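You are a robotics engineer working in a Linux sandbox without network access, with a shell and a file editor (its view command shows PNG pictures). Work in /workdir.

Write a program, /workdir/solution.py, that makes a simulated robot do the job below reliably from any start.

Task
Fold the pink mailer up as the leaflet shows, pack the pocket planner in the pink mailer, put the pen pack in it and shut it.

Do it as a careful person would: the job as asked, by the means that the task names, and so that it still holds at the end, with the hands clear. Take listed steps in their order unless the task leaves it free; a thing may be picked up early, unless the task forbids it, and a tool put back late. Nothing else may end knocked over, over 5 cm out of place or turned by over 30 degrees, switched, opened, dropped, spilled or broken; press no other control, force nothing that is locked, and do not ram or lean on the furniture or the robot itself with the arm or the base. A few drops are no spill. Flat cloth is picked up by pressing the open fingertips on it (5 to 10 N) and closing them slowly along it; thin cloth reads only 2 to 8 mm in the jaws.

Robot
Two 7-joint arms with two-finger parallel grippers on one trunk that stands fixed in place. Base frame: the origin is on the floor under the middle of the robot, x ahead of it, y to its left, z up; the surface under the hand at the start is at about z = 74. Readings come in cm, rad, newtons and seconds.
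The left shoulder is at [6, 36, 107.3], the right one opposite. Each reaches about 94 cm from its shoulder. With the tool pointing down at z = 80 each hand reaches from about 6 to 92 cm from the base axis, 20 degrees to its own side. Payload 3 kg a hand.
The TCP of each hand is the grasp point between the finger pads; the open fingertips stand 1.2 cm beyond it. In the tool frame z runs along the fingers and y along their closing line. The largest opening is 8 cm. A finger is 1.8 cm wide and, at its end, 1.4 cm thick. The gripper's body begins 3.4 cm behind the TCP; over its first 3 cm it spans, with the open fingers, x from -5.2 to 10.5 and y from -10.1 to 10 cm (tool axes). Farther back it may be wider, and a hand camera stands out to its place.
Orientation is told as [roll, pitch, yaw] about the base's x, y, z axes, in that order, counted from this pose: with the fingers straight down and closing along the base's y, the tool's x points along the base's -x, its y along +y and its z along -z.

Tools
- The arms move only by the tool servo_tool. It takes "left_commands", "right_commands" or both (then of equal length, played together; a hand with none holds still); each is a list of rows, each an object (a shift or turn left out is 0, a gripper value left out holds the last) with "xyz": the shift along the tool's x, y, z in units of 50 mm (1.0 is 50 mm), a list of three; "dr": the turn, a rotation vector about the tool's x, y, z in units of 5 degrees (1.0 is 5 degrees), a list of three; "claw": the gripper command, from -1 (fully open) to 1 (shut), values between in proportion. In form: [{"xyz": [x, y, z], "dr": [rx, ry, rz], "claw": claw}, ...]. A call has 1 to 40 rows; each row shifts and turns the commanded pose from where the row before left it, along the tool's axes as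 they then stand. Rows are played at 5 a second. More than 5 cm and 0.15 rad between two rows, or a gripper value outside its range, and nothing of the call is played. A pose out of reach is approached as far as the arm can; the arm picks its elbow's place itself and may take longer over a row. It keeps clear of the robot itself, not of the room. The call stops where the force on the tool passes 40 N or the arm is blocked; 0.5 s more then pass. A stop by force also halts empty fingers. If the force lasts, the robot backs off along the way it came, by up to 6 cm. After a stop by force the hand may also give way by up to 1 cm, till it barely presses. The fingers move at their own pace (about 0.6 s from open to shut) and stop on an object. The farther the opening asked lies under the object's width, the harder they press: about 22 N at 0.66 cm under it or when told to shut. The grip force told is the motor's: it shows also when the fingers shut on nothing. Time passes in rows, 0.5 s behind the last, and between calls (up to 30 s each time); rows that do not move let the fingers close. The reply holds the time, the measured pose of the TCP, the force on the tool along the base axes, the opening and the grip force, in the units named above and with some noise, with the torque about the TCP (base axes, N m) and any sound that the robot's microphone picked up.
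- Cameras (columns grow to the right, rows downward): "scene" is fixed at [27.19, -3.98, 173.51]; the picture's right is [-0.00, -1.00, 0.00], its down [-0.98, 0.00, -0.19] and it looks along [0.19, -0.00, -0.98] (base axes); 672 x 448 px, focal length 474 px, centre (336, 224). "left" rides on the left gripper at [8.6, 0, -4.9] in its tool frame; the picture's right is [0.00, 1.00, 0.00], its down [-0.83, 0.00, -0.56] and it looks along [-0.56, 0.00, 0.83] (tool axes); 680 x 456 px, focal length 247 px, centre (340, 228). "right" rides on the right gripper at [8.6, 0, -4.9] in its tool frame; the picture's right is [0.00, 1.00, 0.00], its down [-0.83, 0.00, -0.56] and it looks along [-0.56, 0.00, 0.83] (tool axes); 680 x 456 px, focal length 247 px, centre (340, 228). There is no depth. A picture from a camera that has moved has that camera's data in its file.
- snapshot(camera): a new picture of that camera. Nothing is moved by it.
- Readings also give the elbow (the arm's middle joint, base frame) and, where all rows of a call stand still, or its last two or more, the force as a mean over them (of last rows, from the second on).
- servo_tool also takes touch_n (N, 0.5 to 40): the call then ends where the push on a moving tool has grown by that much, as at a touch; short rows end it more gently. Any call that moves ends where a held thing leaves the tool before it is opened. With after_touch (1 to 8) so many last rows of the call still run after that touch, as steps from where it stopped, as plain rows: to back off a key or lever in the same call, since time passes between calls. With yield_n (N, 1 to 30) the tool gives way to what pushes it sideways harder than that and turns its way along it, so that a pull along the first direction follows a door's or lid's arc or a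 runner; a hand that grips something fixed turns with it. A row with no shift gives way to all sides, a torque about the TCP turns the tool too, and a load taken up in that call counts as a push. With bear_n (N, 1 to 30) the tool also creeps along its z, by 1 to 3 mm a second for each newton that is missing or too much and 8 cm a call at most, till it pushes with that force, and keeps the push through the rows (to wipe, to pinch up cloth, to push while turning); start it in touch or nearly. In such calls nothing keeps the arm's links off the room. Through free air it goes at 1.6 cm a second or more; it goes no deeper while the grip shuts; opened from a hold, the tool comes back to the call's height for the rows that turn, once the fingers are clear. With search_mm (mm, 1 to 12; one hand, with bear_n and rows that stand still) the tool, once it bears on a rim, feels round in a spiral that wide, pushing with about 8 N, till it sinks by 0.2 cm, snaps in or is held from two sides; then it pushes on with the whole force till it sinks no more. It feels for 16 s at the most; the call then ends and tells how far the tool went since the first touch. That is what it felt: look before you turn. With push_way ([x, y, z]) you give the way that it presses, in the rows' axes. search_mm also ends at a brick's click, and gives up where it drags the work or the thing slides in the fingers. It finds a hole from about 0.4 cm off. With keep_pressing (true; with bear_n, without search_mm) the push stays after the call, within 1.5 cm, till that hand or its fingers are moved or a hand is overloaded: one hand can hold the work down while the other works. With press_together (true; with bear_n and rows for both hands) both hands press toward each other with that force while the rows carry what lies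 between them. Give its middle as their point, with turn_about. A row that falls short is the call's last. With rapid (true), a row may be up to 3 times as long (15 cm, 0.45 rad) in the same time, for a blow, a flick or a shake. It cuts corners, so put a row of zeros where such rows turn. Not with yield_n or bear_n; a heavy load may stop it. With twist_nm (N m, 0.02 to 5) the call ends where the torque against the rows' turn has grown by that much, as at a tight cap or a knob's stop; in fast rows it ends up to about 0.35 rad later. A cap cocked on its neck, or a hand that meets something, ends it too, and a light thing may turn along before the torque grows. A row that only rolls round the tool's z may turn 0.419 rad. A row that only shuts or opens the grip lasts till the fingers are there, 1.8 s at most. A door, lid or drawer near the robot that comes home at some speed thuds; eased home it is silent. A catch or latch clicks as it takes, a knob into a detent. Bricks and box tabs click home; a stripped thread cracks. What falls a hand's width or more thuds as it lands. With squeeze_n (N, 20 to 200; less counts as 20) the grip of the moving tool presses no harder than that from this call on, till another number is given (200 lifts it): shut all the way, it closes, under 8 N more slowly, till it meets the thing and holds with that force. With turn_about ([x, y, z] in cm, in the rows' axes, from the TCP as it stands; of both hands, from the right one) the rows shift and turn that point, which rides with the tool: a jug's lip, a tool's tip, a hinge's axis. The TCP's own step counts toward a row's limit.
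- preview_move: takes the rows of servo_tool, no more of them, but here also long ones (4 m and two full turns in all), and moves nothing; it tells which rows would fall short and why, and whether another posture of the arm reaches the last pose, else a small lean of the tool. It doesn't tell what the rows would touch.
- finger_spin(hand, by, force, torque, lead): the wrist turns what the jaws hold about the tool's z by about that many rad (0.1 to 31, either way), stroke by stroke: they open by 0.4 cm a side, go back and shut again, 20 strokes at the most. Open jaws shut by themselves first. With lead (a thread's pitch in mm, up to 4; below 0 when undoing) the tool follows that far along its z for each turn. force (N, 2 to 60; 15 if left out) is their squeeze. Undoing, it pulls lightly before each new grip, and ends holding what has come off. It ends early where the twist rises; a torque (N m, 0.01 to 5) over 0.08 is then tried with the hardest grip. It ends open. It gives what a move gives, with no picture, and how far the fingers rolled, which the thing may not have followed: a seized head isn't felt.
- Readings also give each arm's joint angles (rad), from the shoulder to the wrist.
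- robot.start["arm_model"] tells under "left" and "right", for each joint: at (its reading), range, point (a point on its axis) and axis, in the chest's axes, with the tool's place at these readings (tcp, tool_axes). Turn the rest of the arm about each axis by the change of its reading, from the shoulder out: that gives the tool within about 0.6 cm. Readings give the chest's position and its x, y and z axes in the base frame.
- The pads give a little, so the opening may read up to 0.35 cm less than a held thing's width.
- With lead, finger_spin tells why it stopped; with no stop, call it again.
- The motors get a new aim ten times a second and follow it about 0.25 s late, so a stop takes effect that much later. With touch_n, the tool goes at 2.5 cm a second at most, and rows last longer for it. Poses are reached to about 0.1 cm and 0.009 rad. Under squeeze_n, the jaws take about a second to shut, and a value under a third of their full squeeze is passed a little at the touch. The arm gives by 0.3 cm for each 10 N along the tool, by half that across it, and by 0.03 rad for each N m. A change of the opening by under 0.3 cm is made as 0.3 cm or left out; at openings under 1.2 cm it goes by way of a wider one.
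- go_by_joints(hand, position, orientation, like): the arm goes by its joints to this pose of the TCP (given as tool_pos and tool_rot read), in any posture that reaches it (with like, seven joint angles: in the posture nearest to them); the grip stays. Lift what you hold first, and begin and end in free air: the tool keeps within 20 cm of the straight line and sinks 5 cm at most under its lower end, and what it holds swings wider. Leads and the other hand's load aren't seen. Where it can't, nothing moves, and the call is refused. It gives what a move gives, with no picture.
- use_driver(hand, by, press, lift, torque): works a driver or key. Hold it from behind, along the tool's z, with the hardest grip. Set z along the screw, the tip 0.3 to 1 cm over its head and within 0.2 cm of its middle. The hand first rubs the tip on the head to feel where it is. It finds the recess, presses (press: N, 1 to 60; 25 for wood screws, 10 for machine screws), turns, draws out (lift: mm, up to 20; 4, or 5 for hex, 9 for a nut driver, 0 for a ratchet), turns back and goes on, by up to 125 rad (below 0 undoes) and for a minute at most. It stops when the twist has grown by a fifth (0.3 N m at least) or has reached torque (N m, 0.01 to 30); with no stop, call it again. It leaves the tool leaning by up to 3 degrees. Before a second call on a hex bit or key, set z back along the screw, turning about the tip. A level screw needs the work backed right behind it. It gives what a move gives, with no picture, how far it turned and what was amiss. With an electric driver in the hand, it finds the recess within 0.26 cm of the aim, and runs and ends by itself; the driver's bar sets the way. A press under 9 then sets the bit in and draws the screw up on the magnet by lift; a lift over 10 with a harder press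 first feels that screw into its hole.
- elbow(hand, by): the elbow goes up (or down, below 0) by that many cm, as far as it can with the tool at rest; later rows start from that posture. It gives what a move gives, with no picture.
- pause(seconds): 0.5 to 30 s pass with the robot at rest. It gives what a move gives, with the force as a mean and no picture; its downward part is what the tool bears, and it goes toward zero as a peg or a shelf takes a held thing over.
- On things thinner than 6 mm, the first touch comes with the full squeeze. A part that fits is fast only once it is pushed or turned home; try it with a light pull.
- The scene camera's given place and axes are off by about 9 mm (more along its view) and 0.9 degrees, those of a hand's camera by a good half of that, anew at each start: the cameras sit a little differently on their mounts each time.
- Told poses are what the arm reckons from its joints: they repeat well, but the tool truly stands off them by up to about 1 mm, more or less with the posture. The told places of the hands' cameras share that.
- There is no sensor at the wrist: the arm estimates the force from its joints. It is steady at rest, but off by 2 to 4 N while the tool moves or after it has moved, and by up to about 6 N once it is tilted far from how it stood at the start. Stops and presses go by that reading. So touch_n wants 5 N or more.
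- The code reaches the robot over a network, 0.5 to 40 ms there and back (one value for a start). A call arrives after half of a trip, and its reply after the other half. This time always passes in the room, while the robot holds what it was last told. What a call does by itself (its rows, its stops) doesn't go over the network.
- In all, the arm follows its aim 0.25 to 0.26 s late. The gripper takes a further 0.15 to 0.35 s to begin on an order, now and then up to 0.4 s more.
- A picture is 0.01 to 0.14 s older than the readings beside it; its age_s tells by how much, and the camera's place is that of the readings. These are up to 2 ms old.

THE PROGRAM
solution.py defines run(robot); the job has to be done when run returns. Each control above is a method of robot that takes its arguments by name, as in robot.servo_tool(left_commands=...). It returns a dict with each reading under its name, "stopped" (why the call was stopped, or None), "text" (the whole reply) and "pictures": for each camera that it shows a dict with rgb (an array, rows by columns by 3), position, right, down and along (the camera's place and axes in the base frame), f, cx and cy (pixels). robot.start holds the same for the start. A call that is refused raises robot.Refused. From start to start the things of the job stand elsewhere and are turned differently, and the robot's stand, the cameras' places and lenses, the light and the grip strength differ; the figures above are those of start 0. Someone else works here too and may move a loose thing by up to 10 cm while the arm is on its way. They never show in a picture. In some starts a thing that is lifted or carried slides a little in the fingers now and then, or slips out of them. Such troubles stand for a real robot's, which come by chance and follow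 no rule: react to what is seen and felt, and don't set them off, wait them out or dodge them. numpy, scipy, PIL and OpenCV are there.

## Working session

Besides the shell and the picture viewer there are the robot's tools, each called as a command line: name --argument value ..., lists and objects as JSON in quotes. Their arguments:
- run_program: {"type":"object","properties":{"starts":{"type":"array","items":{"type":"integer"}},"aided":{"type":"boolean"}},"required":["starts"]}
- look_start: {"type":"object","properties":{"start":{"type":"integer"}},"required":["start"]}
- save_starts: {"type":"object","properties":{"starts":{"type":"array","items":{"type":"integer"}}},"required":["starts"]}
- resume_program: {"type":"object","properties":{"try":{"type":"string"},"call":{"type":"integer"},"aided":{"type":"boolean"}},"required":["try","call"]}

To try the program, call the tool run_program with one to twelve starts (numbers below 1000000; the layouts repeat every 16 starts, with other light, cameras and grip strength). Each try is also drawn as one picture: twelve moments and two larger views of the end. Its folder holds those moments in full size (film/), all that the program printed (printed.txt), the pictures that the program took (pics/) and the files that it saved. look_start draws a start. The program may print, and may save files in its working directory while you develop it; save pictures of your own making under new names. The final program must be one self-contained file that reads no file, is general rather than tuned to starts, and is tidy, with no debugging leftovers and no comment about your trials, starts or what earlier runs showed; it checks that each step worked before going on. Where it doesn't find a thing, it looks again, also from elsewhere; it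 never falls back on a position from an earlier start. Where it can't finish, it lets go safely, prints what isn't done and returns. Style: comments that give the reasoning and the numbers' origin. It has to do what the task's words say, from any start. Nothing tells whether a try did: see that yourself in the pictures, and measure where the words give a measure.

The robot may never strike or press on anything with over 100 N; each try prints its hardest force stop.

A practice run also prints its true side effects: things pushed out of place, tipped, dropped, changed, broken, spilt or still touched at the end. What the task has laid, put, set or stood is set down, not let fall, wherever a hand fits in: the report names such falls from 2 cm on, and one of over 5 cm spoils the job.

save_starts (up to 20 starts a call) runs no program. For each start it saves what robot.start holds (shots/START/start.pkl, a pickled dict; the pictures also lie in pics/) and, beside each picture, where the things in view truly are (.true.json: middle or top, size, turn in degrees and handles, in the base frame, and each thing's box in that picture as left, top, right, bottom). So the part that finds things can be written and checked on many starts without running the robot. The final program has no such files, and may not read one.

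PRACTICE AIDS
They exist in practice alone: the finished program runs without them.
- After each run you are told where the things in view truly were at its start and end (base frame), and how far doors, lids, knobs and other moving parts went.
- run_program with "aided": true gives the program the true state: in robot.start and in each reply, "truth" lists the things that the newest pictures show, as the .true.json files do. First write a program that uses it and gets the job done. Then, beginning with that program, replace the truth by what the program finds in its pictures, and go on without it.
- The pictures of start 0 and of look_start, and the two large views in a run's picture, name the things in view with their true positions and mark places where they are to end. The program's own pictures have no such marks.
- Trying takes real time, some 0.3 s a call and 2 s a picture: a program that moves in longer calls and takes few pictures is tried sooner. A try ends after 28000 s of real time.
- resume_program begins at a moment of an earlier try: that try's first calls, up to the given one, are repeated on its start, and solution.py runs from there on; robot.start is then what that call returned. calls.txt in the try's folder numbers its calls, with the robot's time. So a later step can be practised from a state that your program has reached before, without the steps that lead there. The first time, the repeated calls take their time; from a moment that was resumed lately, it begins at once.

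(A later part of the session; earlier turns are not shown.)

run_program --starts '[308,309,310,311,312,313,314,315,319,323]'

```text
start 308: the program ran to its end; ended at 860 s after 483 calls; force stops 1, the hardest at 40 N; side effects: none; picture: runs/126_start308/film.png
truly, at the start (base frame, cm): pink mailer middle [53.8, 14.5, 74.1], turned -131.0 degrees; pocket planner middle [44.9, -30.7, 75.2], turned -99.0 degrees; pink mailer inside top [54.1, 14.2, 74.3], turned -131.0 degrees; pen pack middle [54.6, -32.5, 75.2], turned -104.0 degrees; pink mailer front wall middle [47.6, 20.0, 74.1], turned to 0.0 degrees (shut 90.0, open 0.0); pink mailer left front ear middle [54.8, 28.1, 74.1], turned to -0.0 degrees (shut 90.0, open 0.0); pink mailer left outer wall middle [61.6, 23.3, 74.1], turned to -0.0 degrees (shut 90.0, open 0.0); pink mailer right front ear middle [40.5, 11.8, 74.1], turned to -0.0 degrees (shut 90.0, open 0.0); pink mailer back wall middle [60.1, 8.9, 74.1], turned to -0.0 degrees (shut 90.0, open 0.0); pink mailer left wall top middle [63.8, 25.8, 74.1], turned to 0.0 degrees (shut 90.0, open 0.0); order tray middle [49.6, -31.6, 74.5], turned -101.0 degrees; pink mailer right outer wall middle [46.0, 5.6, 74.1], turned to -0.0 degrees (shut 90.0, open 0.0); pink mailer left back ear middle [67.1, 17.2, 74.1], turned to 0.0 degrees (shut 90.0, open 0.0); pink mailer left inner wall middle [65.9, 28.2, 74.1], turned to 0.0 degrees (shut 90.0, open 0.0); pink mailer right wall top middle [43.8, 3.2, 74.1], turned to 0.0 degrees (shut 90.0, open 0.0); pink mailer right back ear middle [52.8, 0.9, 74.1], turned to 0.0 degrees (shut 90.0, open 0.0)
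truly, at the end (base frame, cm): order tray middle [49.6, -31.6, 74.5], turned -101.0 degrees; pink mailer left wall top middle [54.4, -3.7, 80.1], turned to 88.9 degrees (shut 90.0, open 0.0); pink mailer left outer wall middle [54.4, -4.0, 77.1], turned to 89.5 degrees (shut 90.0, open 0.0); pink mailer left inner wall middle [54.4, -3.3, 77.2], turned to 90.4 degrees (shut 90.0, open 0.0); pink mailer left lid wing middle [54.3, -2.7, 77.7], turned to 93.3 degrees (shut 90.0, open 0.0); pink mailer right wall top middle [54.4, 13.4, 80.1], turned to 89.2 degrees (shut 90.0, open 0.0); pink mailer right outer wall middle [54.4, 13.7, 77.1], turned to 89.5 degrees (shut 90.0, open 0.0); pink mailer lid middle [54.4, 4.8, 79.8], turned to 91.3 degrees (shut 90.0, open 0.0); pink mailer right inner wall middle [54.4, 13.0, 77.2], turned to 90.1 degrees (shut 90.0, open 0.0); pink mailer right lid wing middle [54.3, 12.4, 77.7], turned to 92.7 degrees (shut 90.0, open 0.0)
truly, parts that move: pink mailer front wall turns from 90 (shut) to 0 (open) degrees: 0 at the start, -20.3 to 144.9 on the way, 89.3 at the end; pink mailer left front ear turns from 90 (shut) to 0 (open) degrees: -0 at the start, -18.4 to 158.7 on the way, 89.5 at the end; pink mailer left outer wall turns from 90 (shut) to 0 (open) degrees: -0 at the start, -0.7 to 90.5 on the way, 89.5 at the end; pink mailer right front ear turns from 90 (shut) to 0 (open) degrees: -0 at the start, -18.4 to 158.3 on the way, 89.5 at the end; pink mailer back wall turns from 90 (shut) to 0 (open) degrees: -0 at the start, -0 to 146 on the way, 91.1 at the end; pink mailer left wall top turns from 90 (shut) to 0 (open) degrees: 0 at the start, -0.4 to 99.4 on the way, 88.9 at the end; pink mailer right outer wall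 turns from 90 (shut) to 0 (open) degrees: -0 at the start, -1.1 to 90.4 on the way, 89.5 at the end; pink mailer left back ear turns from 90 (shut) to 0 (open) degrees: 0 at the start, -22.4 to 158.8 on the way, 89.5 at the end
The mailer is folded, packed and shut.

start 309: the program ran to its end; ended at 898 s after 505 calls; force stops 2, the hardest at 42 N; side effects: none; picture: runs/126_start309/film.png
truly, at the start (base frame, cm): pink mailer middle [49.0, 5.9, 74.1], turned 23.0 degrees; pocket planner middle [49.8, -25.6, 75.2], turned -81.0 degrees; pink mailer inside top [48.9, 6.3, 74.3], turned 23.0 degrees; pen pack middle [59.5, -24.3, 75.2], turned -86.0 degrees; order tray middle [54.6, -25.0, 74.5], turned -83.0 degrees; pink mailer right wall top middle [62.9, 11.9, 74.1], turned to 0.0 degrees (shut 90.0, open 0.0); pink mailer right inner wall middle [65.9, 13.1, 74.1], turned to 0.0 degrees (shut 90.0, open 0.0); pink mailer right outer wall middle [59.9, 10.6, 74.1], turned to -0.0 degrees (shut 90.0, open 0.0); pink mailer right back ear middle [55.8, 17.7, 74.1], turned to 0.0 degrees (shut 90.0, open 0.0); pink mailer right front ear middle [62.3, 2.7, 74.1], turned to -0.0 degrees (shut 90.0, open 0.0); pink mailer right lid wing middle [51.5, 25.0, 74.1], turned to 0.0 degrees (shut 90.0, open 0.0); pink mailer back wall middle [45.7, 13.6, 74.1], turned to -0.0 degrees (shut 90.0, open 0.0); pink mailer lid middle [42.5, 21.1, 74.1], turned to -0.0 degrees (shut 90.0, open 0.0); pink mailer front wall middle [52.3, -1.7, 74.1], turned to 0.0 degrees (shut 90.0, open 0.0); pink mailer tuck flap middle [39.4, 28.3, 74.1], turned to -0.0 degrees (shut 90.0, open 0.0); pink mailer left front ear middle [42.3, -5.9, 74.1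], turned to -0.0 degrees (shut 90.0, open 0.0)
truly, at the end (base frame, cm): order tray middle [54.6, -25.0, 74.5], turned -83.0 degrees; pink mailer left wall top middle [54.7, -2.4, 80.1], turned to 88.0 degrees (shut 90.0, open 0.0); pink mailer left outer wall middle [54.8, -2.7, 77.1], turned to 89.5 degrees (shut 90.0, open 0.0); pink mailer left lid wing middle [54.6, -1.5, 77.7], turned to 93.8 degrees (shut 90.0, open 0.0); pink mailer left inner wall middle [54.7, -2.0, 77.2], turned to 91.3 degrees (shut 90.0, open 0.0); pink mailer right wall top middle [54.0, 14.6, 80.0], turned to 94.8 degrees (shut 90.0, open 0.0); pink mailer right outer wall middle [54.0, 14.9, 77.1], turned to 89.6 degrees (shut 90.0, open 0.0); pink mailer right inner wall middle [54.1, 14.3, 77.1], turned to 85.0 degrees (shut 90.0, open 0.0); pink mailer right lid wing middle [54.0, 13.6, 77.7], turned to 95.5 degrees (shut 90.0, open 0.0)
truly, parts that move: pink mailer right wall top turns from 90 (shut) to 0 (open) degrees: 0 at the start, 0 to 95 on the way, 94.8 at the end; pink mailer right inner wall turns from 90 (shut) to 0 (open) degrees: 0 at the start, 0 to 109.2 on the way, 85 at the end; pink mailer right outer wall turns from 90 (shut) to 0 (open) degrees: -0 at the start, -1.4 to 90.4 on the way, 89.6 at the end; pink mailer right back ear turns from 90 (shut) to 0 (open) degrees: 0 at the start, -24.5 to 156.2 on the way, 89.5 at the end; pink mailer right front ear turns from 90 (shut) to 0 (open) degrees: -0 at the start, -16.6 to 159.7 on the way, 89.5 at the end; pink mailer right lid wing turns from 90 (shut) to 0 (open) degrees: 0 at the start, 0 to 162.6 on the way, 95.5 at the end; pink mailer back wall turns from 90 (shut) to 0 (open) degrees: -0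 at the start, -0 to 146.8 on the way, 91 at the end; pink mailer lid turns from 90 (shut) to 0 (open) degrees: -0 at the start, -88.4 to 90.7 on the way, 90.7 at the end
The mailer is folded, packed and shut.

start 310: the program ran to its end; ended at 894 s after 499 calls; force stops 3, the hardest at 41 N; side effects: none; picture: runs/126_start310/film.png
truly, at the start (base frame, cm): pink mailer middle [53.4, 13.2, 74.1], turned -13.0 degrees; pocket planner middle [44.6, -28.0, 75.2], turned -99.0 degrees; pink mailer inside top [53.5, 13.6, 74.3], turned -13.0 degrees; pen pack middle [54.2, -29.8, 75.2], turned -104.0 degrees; order tray middle [49.3, -28.9, 74.5], turned -101.0 degrees; pink mailer right lid wing middle [66.7, 27.2, 74.1], turned to 0.0 degrees (shut 90.0, open 0.0); pink mailer lid middle [57.1, 29.4, 74.1], turned to -0.0 degrees (shut 90.0, open 0.0); pink mailer right back ear middle [65.8, 18.8, 74.1], turned to 0.0 degrees (shut 90.0, open 0.0); pink mailer tuck flap middle [58.9, 37.0, 74.1], turned to -0.0 degrees (shut 90.0, open 0.0); pink mailer back wall middle [55.3, 21.4, 74.1], turned to -0.0 degrees (shut 90.0, open 0.0); pink mailer left lid wing middle [47.5, 31.7, 74.1], turned to 0.0 degrees (shut 90.0, open 0.0); pink mailer right outer wall middle [64.9, 10.6, 74.1], turned to -0.0 degrees (shut 90.0, open 0.0); pink mailer right wall top middle [68.1, 9.8, 74.1], turned to 0.0 degrees (shut 90.0, open 0.0); pink mailer left back ear middle [44.7, 23.7, 74.1], turned to 0.0 degrees (shut 90.0, open 0.0); pink mailer right inner wall middle [71.2, 9.1, 74.1], turned to 0.0 degrees (shut 90.0, open 0.0); pink mailer right front ear middle [62.1, 2.8, 74.1], turned to -0.0 degrees (shut 90.0, open 0.0)
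truly, at the end (base frame, cm): order tray middle [49.3, -28.9, 74.5], turned -101.0 degrees; pink mailer left wall top middle [55.1, -2.7, 80.1], turned to 87.5 degrees (shut 90.0, open 0.0); pink mailer left outer wall middle [55.1, -3.1, 77.1], turned to 89.5 degrees (shut 90.0, open 0.0); pink mailer left lid wing middle [55.0, -1.8, 77.7], turned to 92.7 degrees (shut 90.0, open 0.0); pink mailer left inner wall middle [55.1, -2.3, 77.2], turned to 91.8 degrees (shut 90.0, open 0.0); pink mailer right wall top middle [54.6, 14.3, 80.0], turned to 94.8 degrees (shut 90.0, open 0.0); pink mailer right outer wall middle [54.5, 14.6, 77.1], turned to 89.6 degrees (shut 90.0, open 0.0); pink mailer right inner wall middle [54.6, 13.9, 77.1], turned to 84.6 degrees (shut 90.0, open 0.0); pink mailer right lid wing middle [54.5, 13.3, 77.7], turned to 94.6 degrees (shut 90.0, open 0.0); pink mailer lid middle [54.8, 5.8, 79.9], turned to 90.9 degrees (shut 90.0, open 0.0)
truly, parts that move: pink mailer right lid wing turns from 90 (shut) to 0 (open) degrees: 0 at the start, 0 to 161.2 on the way, 94.6 at the end; pink mailer lid turns from 90 (shut) to 0 (open) degrees: -0 at the start, -88.6 to 90.9 on the way, 90.9 at the end; pink mailer right back ear turns from 90 (shut) to 0 (open) degrees: 0 at the start, -23.8 to 155.7 on the way, 89.5 at the end; pink mailer tuck flap turns from 90 (shut) to 0 (open) degrees: -0 at the start, -0 to 117.5 on the way, 88.7 at the end; pink mailer back wall turns from 90 (shut) to 0 (open) degrees: -0 at the start, -0 to 146.6 on the way, 91 at the end; pink mailer left lid wing turns from 90 (shut) to 0 (open) degrees: 0 at the start, -0.8 to 157.9 on the way, 92.7 at the end; pink mailer right outer wall turns from 90 (shut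) to 0 (open) degrees: -0 at the start, -1.4 to 90.4 on the way, 89.6 at the end; pink mailer right wall top turns from 90 (shut) to 0 (open) degrees: 0 at the start, 0 to 95.3 on the way, 94.8 at the end
The mailer is folded, packed and shut.

start 311: the program ran to its end; ended at 845 s after 465 calls; force stops 4, the hardest at 46 N; side effects: none; picture: runs/126_start311/film.png
truly, at the start (base frame, cm): pink mailer middle [56.9, 20.5, 74.1], turned 123.0 degrees; pocket planner middle [55.8, -19.8, 75.2], turned -97.0 degrees; pink mailer inside top [56.5, 20.2, 74.3], turned 123.0 degrees; pen pack middle [65.5, -21.3, 75.2], turned -102.0 degrees; pink mailer front wall middle [63.8, 25.0, 74.1], turned to 0.0 degrees (shut 90.0, open 0.0); pink mailer right front ear middle [57.8, 34.0, 74.1], turned to -0.0 degrees (shut 90.0, open 0.0); order tray middle [60.6, -20.5, 74.5], turned -99.0 degrees; pink mailer right outer wall middle [50.4, 30.3, 74.1], turned to -0.0 degrees (shut 90.0, open 0.0); pink mailer left front ear middle [69.7, 15.9, 74.1], turned to -0.0 degrees (shut 90.0, open 0.0); pink mailer right wall top middle [48.6, 33.1, 74.1], turned to 0.0 degrees (shut 90.0, open 0.0); pink mailer back wall middle [49.9, 15.9, 74.1], turned to -0.0 degrees (shut 90.0, open 0.0); pink mailer left outer wall middle [63.3, 10.6, 74.1], turned to -0.0 degrees (shut 90.0, open 0.0); pink mailer right back ear middle [44.1, 25.0, 74.1], turned to 0.0 degrees (shut 90.0, open 0.0); pink mailer right inner wall middle [46.8, 35.8, 74.1], turned to 0.0 degrees (shut 90.0, open 0.0); pink mailer left wall top middle [65.1, 7.8, 74.1], turned to 0.0 degrees (shut 90.0, open 0.0); pink mailer left back ear middle [56.0, 6.9, 74.1], turned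 to 0.0 degrees (shut 90.0, open 0.0)
truly, at the end (base frame, cm): order tray middle [60.6, -20.5, 74.5], turned -99.0 degrees; pink mailer left wall top middle [54.6, -3.6, 80.1], turned to 89.2 degrees (shut 90.0, open 0.0); pink mailer left outer wall middle [54.6, -3.9, 77.1], turned to 89.5 degrees (shut 90.0, open 0.0); pink mailer left inner wall middle [54.6, -3.2, 77.2], turned to 90.1 degrees (shut 90.0, open 0.0); pink mailer left lid wing middle [54.6, -2.5, 77.7], turned to 95.2 degrees (shut 90.0, open 0.0); pink mailer right wall top middle [54.6, 13.5, 80.0], turned to 94.8 degrees (shut 90.0, open 0.0); pink mailer right outer wall middle [54.6, 13.8, 77.1], turned to 89.6 degrees (shut 90.0, open 0.0); pink mailer lid middle [54.6, 5.0, 79.9], turned to 90.8 degrees (shut 90.0, open 0.0); pink mailer right lid wing middle [54.6, 12.6, 77.7], turned to 91.4 degrees (shut 90.0, open 0.0); pink mailer right inner wall middle [54.6, 13.1, 77.1], turned to 85.1 degrees (shut 90.0, open 0.0)
truly, parts that move: pink mailer front wall turns from 90 (shut) to 0 (open) degrees: 0 at the start, -19.7 to 144.4 on the way, 89.2 at the end; pink mailer right front ear turns from 90 (shut) to 0 (open) degrees: -0 at the start, -17.5 to 158.7 on the way, 89.5 at the end; pink mailer right outer wall turns from 90 (shut) to 0 (open) degrees: -0 at the start, -1.7 to 90.4 on the way, 89.6 at the end; pink mailer left front ear turns from 90 (shut) to 0 (open) degrees: -0 at the start, -17.5 to 158.2 on the way, 89.5 at the end; pink mailer right wall top turns from 90 (shut) to 0 (open) degrees: 0 at the start, 0 to 97.3 on the way, 94.8 at the end; pink mailer back wall turns from 90 (shut) to 0 (open) degrees: -0 at the start, -0 to 146.4 on the way, 91.2 at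 the end; pink mailer left outer wall turns from 90 (shut) to 0 (open) degrees: -0 at the start, -0.4 to 90.4 on the way, 89.5 at the end; pink mailer right back ear turns from 90 (shut) to 0 (open) degrees: 0 at the start, -23.3 to 156.6 on the way, 89.5 at the end
The mailer is folded, packed and shut.

start 312: the program ran to its end; ended at 885 s after 494 calls; force stops 4, the hardest at 47 N; side effects: none; picture: runs/126_start312/film.png
truly, at the start (base frame, cm): pink mailer middle [53.4, 9.1, 74.1], turned -74.0 degrees; pocket planner middle [50.3, -33.4, 75.2], turned -86.0 degrees; pink mailer inside top [53.8, 9.2, 74.3], turned -74.0 degrees; pen pack middle [60.1, -33.1, 75.2], turned -91.0 degrees; pink mailer back wall middle [61.5, 11.4, 74.1], turned to -0.0 degrees (shut 90.0, open 0.0); pink mailer left back ear middle [58.3, 21.8, 74.1], turned to 0.0 degrees (shut 90.0, open 0.0); pink mailer left lid wing middle [66.6, 23.1, 74.1], turned to 0.0 degrees (shut 90.0, open 0.0); pink mailer lid middle [69.3, 13.6, 74.1], turned to -0.0 degrees (shut 90.0, open 0.0); pink mailer left outer wall middle [50.1, 20.4, 74.1], turned to -0.0 degrees (shut 90.0, open 0.0); pink mailer tuck flap middle [76.8, 15.8, 74.1], turned to -0.0 degrees (shut 90.0, open 0.0); pink mailer left wall top middle [49.2, 23.6, 74.1], turned to 0.0 degrees (shut 90.0, open 0.0); pink mailer right lid wing middle [72.1, 4.2, 74.1], turned to 0.0 degrees (shut 90.0, open 0.0); pink mailer right back ear middle [64.3, 0.9, 74.1], turned to 0.0 degrees (shut 90.0, open 0.0); pink mailer left inner wall middle [48.3, 26.7, 74.1], turned to 0.0 degrees (shut 90.0, open 0.0); pink mailer front wall middle [45.4, 6.8, 74.1], turned to 0.0 degrees (shut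 90.0, open 0.0); pink mailer left front ear middle [42.5, 17.2, 74.1], turned to -0.0 degrees (shut 90.0, open 0.0)
truly, at the end (base frame, cm): order tray middle [55.1, -33.3, 74.5], turned -88.0 degrees; pink mailer left wall top middle [54.5, -3.7, 80.1], turned to 87.7 degrees (shut 90.0, open 0.0); pink mailer left outer wall middle [54.5, -4.0, 77.1], turned to 89.5 degrees (shut 90.0, open 0.0); pink mailer left lid wing middle [54.5, -2.7, 77.7], turned to 94.0 degrees (shut 90.0, open 0.0); pink mailer left inner wall middle [54.5, -3.3, 77.2], turned to 91.6 degrees (shut 90.0, open 0.0); pink mailer right wall top middle [54.5, 13.4, 80.0], turned to 94.8 degrees (shut 90.0, open 0.0); pink mailer right outer wall middle [54.5, 13.7, 77.1], turned to 89.6 degrees (shut 90.0, open 0.0); pink mailer lid middle [54.5, 4.9, 79.9], turned to 90.5 degrees (shut 90.0, open 0.0); pink mailer right inner wall middle [54.5, 13.0, 77.1], turned to 84.9 degrees (shut 90.0, open 0.0); pink mailer right lid wing middle [54.4, 12.4, 77.7], turned to 94.6 degrees (shut 90.0, open 0.0)
truly, parts that move: pink mailer back wall turns from 90 (shut) to 0 (open) degrees: -0 at the start, -0 to 145.4 on the way, 91.2 at the end; pink mailer left back ear turns from 90 (shut) to 0 (open) degrees: 0 at the start, -20.8 to 158.6 on the way, 89.5 at the end; pink mailer left lid wing turns from 90 (shut) to 0 (open) degrees: 0 at the start, -0.6 to 160.2 on the way, 94 at the end; pink mailer lid turns from 90 (shut) to 0 (open) degrees: -0 at the start, -88.4 to 90.5 on the way, 90.5 at the end; pink mailer left outer wall turns from 90 (shut) to 0 (open) degrees: -0 at the start, -0.4 to 90.4 on the way, 89.5 at the end; pink mailer tuck flap turns from 90 (shut) to 0 (open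) degrees: -0 at the start, -0 to 117.9 on the way, 89.1 at the end; pink mailer left wall top turns from 90 (shut) to 0 (open) degrees: 0 at the start, -0.4 to 99.5 on the way, 87.7 at the end; pink mailer right lid wing turns from 90 (shut) to 0 (open) degrees: 0 at the start, 0 to 160.9 on the way, 94.6 at the end
The mailer is folded, packed and shut.

start 313: the program ran to its end; ended at 943 s after 527 calls; force stops 2, the hardest at 40 N; side effects: none; picture: runs/126_start313/film.png
truly, at the start (base frame, cm): pink mailer middle [53.9, 13.7, 74.1], turned -27.0 degrees; pocket planner middle [58.6, -18.9, 75.2], turned -111.0 degrees; pink mailer inside top [54.1, 14.0, 74.3], turned -27.0 degrees; pen pack middle [67.6, -22.7, 75.2], turned -116.0 degrees; order tray middle [63.0, -20.8, 74.5], turned -113.0 degrees; pink mailer left back ear middle [47.9, 25.9, 74.1], turned to 0.0 degrees (shut 90.0, open 0.0); pink mailer left lid wing middle [52.6, 32.9, 74.1], turned to 0.0 degrees (shut 90.0, open 0.0); pink mailer back wall middle [57.7, 21.1, 74.1], turned to -0.0 degrees (shut 90.0, open 0.0); pink mailer left outer wall middle [43.4, 19.0, 74.1], turned to -0.0 degrees (shut 90.0, open 0.0); pink mailer left wall top middle [40.4, 20.5, 74.1], turned to -0.0 degrees (shut 90.0, open 0.0); pink mailer lid middle [61.4, 28.4, 74.1], turned to -0.0 degrees (shut 90.0, open 0.0); pink mailer left inner wall middle [37.6, 22.0, 74.1], turned to -0.0 degrees (shut 90.0, open 0.0); pink mailer left front ear middle [40.5, 11.3, 74.1], turned to -0.0 degrees (shut 90.0, open 0.0); pink mailer tuck flap middle [64.9, 35.4, 74.1], turned to -0.0 degrees (shut 90.0, open 0.0); pink mailer front wall middle [50.1, 6.3, 74.1], turned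 to 0.0 degrees (shut 90.0, open 0.0); pink mailer right back ear middle [67.3, 16.1, 74.1], turned to 0.0 degrees (shut 90.0, open 0.0)
truly, at the end (base frame, cm): order tray middle [63.0, -20.8, 74.5], turned -113.0 degrees; pink mailer left wall top middle [54.4, -3.2, 80.1], turned to 88.1 degrees (shut 90.0, open 0.0); pink mailer left outer wall middle [54.4, -3.6, 77.1], turned to 89.5 degrees (shut 90.0, open 0.0); pink mailer left lid wing middle [54.3, -2.3, 77.7], turned to 94.1 degrees (shut 90.0, open 0.0); pink mailer left inner wall middle [54.4, -2.8, 77.2], turned to 91.2 degrees (shut 90.0, open 0.0); pink mailer right wall top middle [54.5, 13.8, 80.1], turned to 87.9 degrees (shut 90.0, open 0.0); pink mailer right outer wall middle [54.5, 14.1, 77.1], turned to 89.5 degrees (shut 90.0, open 0.0); pink mailer right inner wall middle [54.5, 13.4, 77.2], turned to 91.4 degrees (shut 90.0, open 0.0); pink mailer right lid wing middle [54.4, 12.9, 77.7], turned to 93.5 degrees (shut 90.0, open 0.0); pink mailer lid middle [54.4, 5.3, 79.9], turned to 90.5 degrees (shut 90.0, open 0.0)
truly, parts that move: pink mailer left back ear turns from 90 (shut) to 0 (open) degrees: 0 at the start, -19.9 to 159.3 on the way, 89.5 at the end; pink mailer left lid wing turns from 90 (shut) to 0 (open) degrees: 0 at the start, -0.7 to 160.3 on the way, 94.1 at the end; pink mailer back wall turns from 90 (shut) to 0 (open) degrees: -0 at the start, -0 to 145.1 on the way, 91.1 at the end; pink mailer left outer wall turns from 90 (shut) to 0 (open) degrees: -0 at the start, -0.4 to 90.4 on the way, 89.5 at the end; pink mailer left wall top turns from 90 (shut) to 0 (open) degrees: -0 at the start, -0.4 to 99.3 on the way, 88.1 at the end; pink mailer lid turns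 from 90 (shut) to 0 (open) degrees: -0 at the start, -87.3 to 90.5 on the way, 90.5 at the end; pink mailer left inner wall turns from 90 (shut) to 0 (open) degrees: -0 at the start, -0 to 107.6 on the way, 91.2 at the end; pink mailer left front ear turns from 90 (shut) to 0 (open) degrees: -0 at the start, -16.6 to 157.9 on the way, 89.5 at the end
The mailer is folded, packed and shut.

start 314: the program ran to its end; ended at 923 s after 523 calls; force stops 4, the hardest at 45 N; side effects: none; picture: runs/126_start314/film.png
truly, at the start (base frame, cm): pink mailer middle [65.7, 7.9, 74.1], turned -154.0 degrees; pocket planner middle [62.0, -34.5, 75.2], turned -61.0 degrees; pink mailer inside top [65.9, 7.5, 74.3], turned -154.0 degrees; pen pack middle [70.8, -30.0, 75.2], turned -66.0 degrees; pink mailer right front ear middle [52.3, 10.6, 74.1], turned to -0.0 degrees (shut 90.0, open 0.0); order tray middle [66.3, -32.3, 74.5], turned -63.0 degrees; pink mailer front wall middle [62.1, 15.4, 74.1], turned to 0.0 degrees (shut 90.0, open 0.0); pink mailer right outer wall middle [55.1, 2.8, 74.1], turned to -0.0 degrees (shut 90.0, open 0.0); pink mailer right wall top middle [52.1, 1.4, 74.1], turned to 0.0 degrees (shut 90.0, open 0.0); pink mailer right inner wall middle [49.2, 0.0, 74.1], turned to 0.0 degrees (shut 90.0, open 0.0); pink mailer left front ear middle [71.9, 20.0, 74.1], turned to -0.0 degrees (shut 90.0, open 0.0); pink mailer right back ear middle [59.5, -4.2, 74.1], turned to 0.0 degrees (shut 90.0, open 0.0); pink mailer right lid wing middle [64.0, -11.3, 74.1], turned to 0.0 degrees (shut 90.0, open 0.0); pink mailer back wall middle [69.3, 0.4, 74.1], turned to -0.0 degrees (shut 90.0, open 0.0); pink mailer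 left outer wall middle [76.3, 13.0, 74.1], turned to -0.0 degrees (shut 90.0, open 0.0); pink mailer tuck flap middle [76.3, -14.1, 74.1], turned to -0.0 degrees (shut 90.0, open 0.0)
truly, at the end (base frame, cm): order tray middle [66.3, -32.3, 74.5], turned -63.0 degrees; pink mailer left wall top middle [54.5, -2.1, 80.1], turned to 88.7 degrees (shut 90.0, open 0.0); pink mailer left outer wall middle [54.5, -2.4, 77.1], turned to 89.5 degrees (shut 90.0, open 0.0); pink mailer left lid wing middle [54.4, -1.1, 77.8], turned to 93.3 degrees (shut 90.0, open 0.0); pink mailer left inner wall middle [54.5, -1.7, 77.2], turned to 90.6 degrees (shut 90.0, open 0.0); pink mailer right wall top middle [54.5, 15.0, 80.0], turned to 93.9 degrees (shut 90.0, open 0.0); pink mailer right outer wall middle [54.5, 15.3, 77.1], turned to 89.5 degrees (shut 90.0, open 0.0); pink mailer right lid wing middle [54.4, 14.0, 77.8], turned to 93.1 degrees (shut 90.0, open 0.0); pink mailer right inner wall middle [54.5, 14.6, 77.1], turned to 85.4 degrees (shut 90.0, open 0.0)
truly, parts that move: pink mailer right front ear turns from 90 (shut) to 0 (open) degrees: -0 at the start, -16.1 to 159.1 on the way, 89.5 at the end; pink mailer front wall turns from 90 (shut) to 0 (open) degrees: 0 at the start, -19.5 to 143.9 on the way, 89.5 at the end; pink mailer right outer wall turns from 90 (shut) to 0 (open) degrees: -0 at the start, -1.4 to 90.4 on the way, 89.5 at the end; pink mailer right wall top turns from 90 (shut) to 0 (open) degrees: 0 at the start, 0 to 95 on the way, 93.9 at the end; pink mailer right inner wall turns from 90 (shut) to 0 (open) degrees: 0 at the start, 0 to 99.6 on the way, 85.4 at the end; pink mailer left front ear turns from 90 (shut) to 0 (open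) degrees: -0 at the start, -16.1 to 159 on the way, 89.5 at the end; pink mailer right back ear turns from 90 (shut) to 0 (open) degrees: 0 at the start, -21.4 to 155.5 on the way, 89.5 at the end; pink mailer right lid wing turns from 90 (shut) to 0 (open) degrees: 0 at the start, -0.1 to 158.6 on the way, 93.1 at the end
The mailer is folded, packed and shut.

start 315: the program ran to its end; ended at 941 s after 511 calls; force stops 2, the hardest at 40 N; side effects: none; picture: runs/126_start315/film.png
truly, at the start (base frame, cm): pink mailer middle [50.1, 11.0, 74.1], turned 23.0 degrees; pocket planner middle [41.3, -29.7, 75.2], turned -106.0 degrees; pink mailer inside top [49.9, 11.4, 74.3], turned 23.0 degrees; pen pack middle [50.7, -32.7, 75.2], turned -111.0 degrees; pink mailer right back ear middle [56.8, 22.8, 74.1], turned to 0.0 degrees (shut 90.0, open 0.0); pink mailer back wall middle [46.8, 18.7, 74.1], turned to -0.0 degrees (shut 90.0, open 0.0); pink mailer right outer wall middle [60.9, 15.6, 74.1], turned to -0.0 degrees (shut 90.0, open 0.0); order tray middle [45.9, -31.2, 74.5], turned -108.0 degrees; pink mailer right wall top middle [64.0, 16.9, 74.1], turned to 0.0 degrees (shut 90.0, open 0.0); pink mailer right lid wing middle [52.6, 30.1, 74.1], turned to 0.0 degrees (shut 90.0, open 0.0); pink mailer lid middle [43.6, 26.2, 74.1], turned to -0.0 degrees (shut 90.0, open 0.0); pink mailer right inner wall middle [66.9, 18.2, 74.1], turned to 0.0 degrees (shut 90.0, open 0.0); pink mailer right front ear middle [63.3, 7.7, 74.1], turned to -0.0 degrees (shut 90.0, open 0.0); pink mailer front wall middle [53.3, 3.3, 74.1], turned to 0.0 degrees (shut 90.0, open 0.0); pink mailer left back ear middle [36.9, 14.3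, 74.1], turned to 0.0 degrees (shut 90.0, open 0.0); pink mailer left outer wall middle [39.2, 6.4, 74.1], turned to -0.0 degrees (shut 90.0, open 0.0)
truly, at the end (base frame, cm): order tray middle [45.9, -31.2, 74.5], turned -108.0 degrees; pink mailer left wall top middle [56.4, -3.8, 80.1], turned to 87.9 degrees (shut 90.0, open 0.0); pink mailer left outer wall middle [56.4, -4.1, 77.1], turned to 89.5 degrees (shut 90.0, open 0.0); pink mailer left lid wing middle [56.3, -2.8, 77.7], turned to 94.4 degrees (shut 90.0, open 0.0); pink mailer left inner wall middle [56.4, -3.4, 77.2], turned to 91.4 degrees (shut 90.0, open 0.0); ink pad block middle [56.0, 72.2, 75.2], turned -90.0 degrees; pink mailer right wall top middle [55.4, 13.2, 80.0], turned to 94.1 degrees (shut 90.0, open 0.0); pink mailer right outer wall middle [55.4, 13.5, 77.1], turned to 89.6 degrees (shut 90.0, open 0.0); pink mailer lid middle [55.8, 4.7, 79.9], turned to 90.7 degrees (shut 90.0, open 0.0); pink mailer right lid wing middle [55.4, 12.3, 77.7], turned to 92.3 degrees (shut 90.0, open 0.0); pink mailer right inner wall middle [55.4, 12.8, 77.1], turned to 85.2 degrees (shut 90.0, open 0.0); pink mailer back wall middle [50.5, 4.4, 77.1], turned to 91.0 degrees (shut 90.0, open 0.0)
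truly, parts that move: pink mailer right back ear turns from 90 (shut) to 0 (open) degrees: 0 at the start, -21.6 to 156.6 on the way, 89.5 at the end; pink mailer back wall turns from 90 (shut) to 0 (open) degrees: -0 at the start, -0 to 145.7 on the way, 91 at the end; pink mailer right outer wall turns from 90 (shut) to 0 (open) degrees: -0 at the start, -1.1 to 90.4 on the way, 89.6 at the end; pink mailer right wall top turns from 90 (shut) to 0 (open) degrees: 0 at the start, 0 to 95.2 on the way, 94.1 at the end; pink mailer right lid wing turns from 90 (shut) to 0 (open) degrees: 0 at the start, 0 to 157.1 on the way, 92.3 at the end; pink mailer lid turns from 90 (shut) to 0 (open) degrees: -0 at the start, -87.8 to 90.7 on the way, 90.7 at the end; pink mailer right inner wall turns from 90 (shut) to 0 (open) degrees: 0 at the start, 0 to 110.9 on the way, 85.2 at the end; pink mailer right front ear turns from 90 (shut) to 0 (open) degrees: -0 at the start, -17.5 to 159.5 on the way, 89.5 at the end
The mailer is folded, packed and shut.

start 319: the program ran to its end; ended at 925 s after 512 calls; force stops 2, the hardest at 40 N; side effects: none; picture: runs/126_start319/film.png
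truly, at the start (base frame, cm): pink mailer middle [57.6, -7.0, 74.1], turned 64.0 degrees; pocket planner middle [59.1, -39.6, 75.2], turned -66.0 degrees; pink mailer inside top [57.3, -6.8, 74.3], turned 64.0 degrees; pen pack middle [68.1, -35.9, 75.2], turned -71.0 degrees; pink mailer right outer wall middle [62.8, 3.7, 74.1], turned to -0.0 degrees (shut 90.0, open 0.0); pink mailer right wall top middle [64.2, 6.6, 74.1], turned to 0.0 degrees (shut 90.0, open 0.0); pink mailer right front ear middle [69.8, -0.7, 74.1], turned to -0.0 degrees (shut 90.0, open 0.0); pink mailer right back ear middle [55.0, 6.4, 74.1], turned to 0.0 degrees (shut 90.0, open 0.0); pink mailer right inner wall middle [65.6, 9.5, 74.1], turned to 0.0 degrees (shut 90.0, open 0.0); pink mailer front wall middle [65.1, -10.6, 74.1], turned to 0.0 degrees (shut 90.0, open 0.0); pink mailer back wall middle [50.1, -3.3, 74.1], turned to -0.0 degrees (shut 90.0, open 0.0); pink mailer left inner wall middle [49.7, -23.4, 74.1], turned to 0.0 degrees (shut 90.0, open 0.0); pink mailer right lid wing middle [47.0, 9.1, 74.1], turned to 0.0 degrees (shut 90.0, open 0.0); pink mailer lid middle [42.7, 0.2, 74.1], turned to -0.0 degrees (shut 90.0, open 0.0); pink mailer left wall top middle [51.1, -20.5, 74.1], turned to 0.0 degrees (shut 90.0, open 0.0); pink mailer left outer wall middle [52.5, -17.6, 74.1], turned to -0.0 degrees (shut 90.0, open 0.0)
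truly, at the end (base frame, cm): order tray middle [63.5, -37.8, 74.5], turned -68.0 degrees; pink mailer left wall top middle [54.3, -3.5, 80.1], turned to 87.5 degrees (shut 90.0, open 0.0); pink mailer left outer wall middle [54.3, -3.8, 77.1], turned to 89.5 degrees (shut 90.0, open 0.0); pink mailer left lid wing middle [54.3, -2.5, 77.7], turned to 93.2 degrees (shut 90.0, open 0.0); pink mailer left inner wall middle [54.3, -3.1, 77.2], turned to 91.8 degrees (shut 90.0, open 0.0); pink mailer right wall top middle [54.6, 13.6, 80.0], turned to 93.7 degrees (shut 90.0, open 0.0); pink mailer right outer wall middle [54.6, 13.9, 77.1], turned to 89.5 degrees (shut 90.0, open 0.0); pink mailer lid middle [54.4, 5.1, 79.9], turned to 90.9 degrees (shut 90.0, open 0.0); pink mailer right inner wall middle [54.6, 13.2, 77.1], turned to 85.6 degrees (shut 90.0, open 0.0); pink mailer right lid wing middle [54.5, 12.6, 77.7], turned to 94.4 degrees (shut 90.0, open 0.0)
truly, parts that move: pink mailer right outer wall turns from 90 (shut) to 0 (open) degrees: -0 at the start, -1.2 to 90.4 on the way, 89.5 at the end; pink mailer right wall top turns from 90 (shut) to 0 (open) degrees: 0 at the start, 0 to 95.3 on the way, 93.7 at the end; pink mailer right front ear turns from 90 (shut) to 0 (open) degrees: -0 at the start, -20.1 to 158.7 on the way, 89.5 at the end; pink mailer right back ear turns from 90 (shut) to 0 (open) degrees: 0 at the start, -22.7 to 156.2 on the way, 89.5 at the end; pink mailer right inner wall turns from 90 (shut) to 0 (open) degrees: 0 at the start, 0 to 108.4 on the way, 85.6 at the end; pink mailer front wall turns from 90 (shut) to 0 (open) degrees: 0 at the start, -19.7 to 145.5 on the way, 89.3 at the end; pink mailer back wall turns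 from 90 (shut) to 0 (open) degrees: -0 at the start, -0 to 146.1 on the way, 91.1 at the end; pink mailer left inner wall turns from 90 (shut) to 0 (open) degrees: 0 at the start, 0 to 109.5 on the way, 91.8 at the end
The mailer is folded, packed and shut.

start 323: the program ran to its end; ended at 899 s after 501 calls; force stops 3, the hardest at 44 N; side effects: none; picture: runs/126_start323/film.png
truly, at the start (base frame, cm): pink mailer middle [60.9, 18.0, 74.1], turned 40.0 degrees; pocket planner middle [55.7, -27.4, 75.2], turned -76.0 degrees; pink mailer inside top [60.7, 18.4, 74.3], turned 40.0 degrees; pen pack middle [65.3, -25.4, 75.2], turned -81.0 degrees; pink mailer back wall middle [55.6, 24.5, 74.1], turned to -0.0 degrees (shut 90.0, open 0.0); pink mailer left back ear middle [47.3, 17.5, 74.1], turned to 0.0 degrees (shut 90.0, open 0.0); order tray middle [60.4, -26.4, 74.5], turned -78.0 degrees; pink mailer lid middle [50.4, 30.8, 74.1], turned to -0.0 degrees (shut 90.0, open 0.0); pink mailer right back ear middle [64.1, 31.3, 74.1], turned to 0.0 degrees (shut 90.0, open 0.0); pink mailer left outer wall middle [51.8, 10.5, 74.1], turned to -0.0 degrees (shut 90.0, open 0.0); pink mailer front wall middle [66.2, 11.6, 74.1], turned to 0.0 degrees (shut 90.0, open 0.0); pink mailer right outer wall middle [70.0, 25.6, 74.1], turned to -0.0 degrees (shut 90.0, open 0.0); pink mailer left lid wing middle [42.8, 24.6, 74.1], turned to 0.0 degrees (shut 90.0, open 0.0); pink mailer left wall top middle [49.3, 8.4, 74.1], turned to 0.0 degrees (shut 90.0, open 0.0); pink mailer right lid wing middle [58.0, 37.1, 74.1], turned to 0.0 degrees (shut 90.0, open 0.0); pink mailer right wall top middle [72.6, 27.6, 74.1], turned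 to 0.0 degrees (shut 90.0, open 0.0)
truly, at the end (base frame, cm): order tray middle [60.4, -26.4, 74.5], turned -78.0 degrees; pink mailer left wall top middle [54.7, -2.7, 80.1], turned to 87.4 degrees (shut 90.0, open 0.0); pink mailer left outer wall middle [54.7, -3.0, 77.1], turned to 89.5 degrees (shut 90.0, open 0.0); pink mailer left lid wing middle [54.6, -1.9, 77.7], turned to 89.8 degrees (shut 90.0, open 0.0); pink mailer left inner wall middle [54.7, -2.3, 77.2], turned to 91.9 degrees (shut 90.0, open 0.0); pink mailer right wall top middle [54.1, 14.3, 80.0], turned to 94.2 degrees (shut 90.0, open 0.0); pink mailer right outer wall middle [54.1, 14.7, 77.1], turned to 89.6 degrees (shut 90.0, open 0.0); pink mailer right lid wing middle [54.0, 13.5, 77.7], turned to 91.2 degrees (shut 90.0, open 0.0); pink mailer right inner wall middle [54.1, 14.0, 77.1], turned to 85.0 degrees (shut 90.0, open 0.0); pink mailer lid middle [54.3, 5.8, 79.9], turned to 91.0 degrees (shut 90.0, open 0.0)
truly, parts that move: pink mailer back wall turns from 90 (shut) to 0 (open) degrees: -0 at the start, -0 to 145.6 on the way, 90.8 at the end; pink mailer left back ear turns from 90 (shut) to 0 (open) degrees: 0 at the start, -21.2 to 158.6 on the way, 89.5 at the end; pink mailer lid turns from 90 (shut) to 0 (open) degrees: -0 at the start, -88.3 to 91 on the way, 91 at the end; pink mailer right back ear turns from 90 (shut) to 0 (open) degrees: 0 at the start, -21.2 to 155.7 on the way, 89.5 at the end; pink mailer left outer wall turns from 90 (shut) to 0 (open) degrees: -0 at the start, -0.5 to 90.4 on the way, 89.5 at the end; pink mailer front wall turns from 90 (shut) to 0 (open) degrees: 0 at the start, -19.4 to 144 on the way, 89.5 at the end; pink mailer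 right outer wall turns from 90 (shut) to 0 (open) degrees: -0 at the start, -1.2 to 90.4 on the way, 89.6 at the end; pink mailer left lid wing turns from 90 (shut) to 0 (open) degrees: 0 at the start, -0.7 to 156.5 on the way, 89.8 at the end
The mailer is folded, packed and shut.
```

```bash
cd /workdir && cat sheet.py; python sheet.py 126
```

```text
import sys,glob
from PIL import Image,ImageDraw
ds=sorted(glob.glob('runs/%s_*'%sys.argv[1])); W,H=300,250
n=len(ds); cols=2; rows=(n+1)//2
S=Image.new('RGB',(W*3*cols//1,H*rows))
for i,d in enumerate(ds):
    fs=sorted(glob.glob(d+'/pics/*.png'))
    for j,(k,box) in enumerate(((-9,(220,60,480,277)),(-2,(220,70,460,270)),(-1,(220,90,460,290)))):
        im=Image.open(fs[k]).crop(box).resize((W,H),Image.LANCZOS); ImageDraw.Draw(im).text((3,3),d[-3:]+' '+fs[k].split('/')[-1],fill=(0,0,255))
        S.paste(im,((i%2*3+j)*W,i//2*H))
S.save('v/a.png')
```

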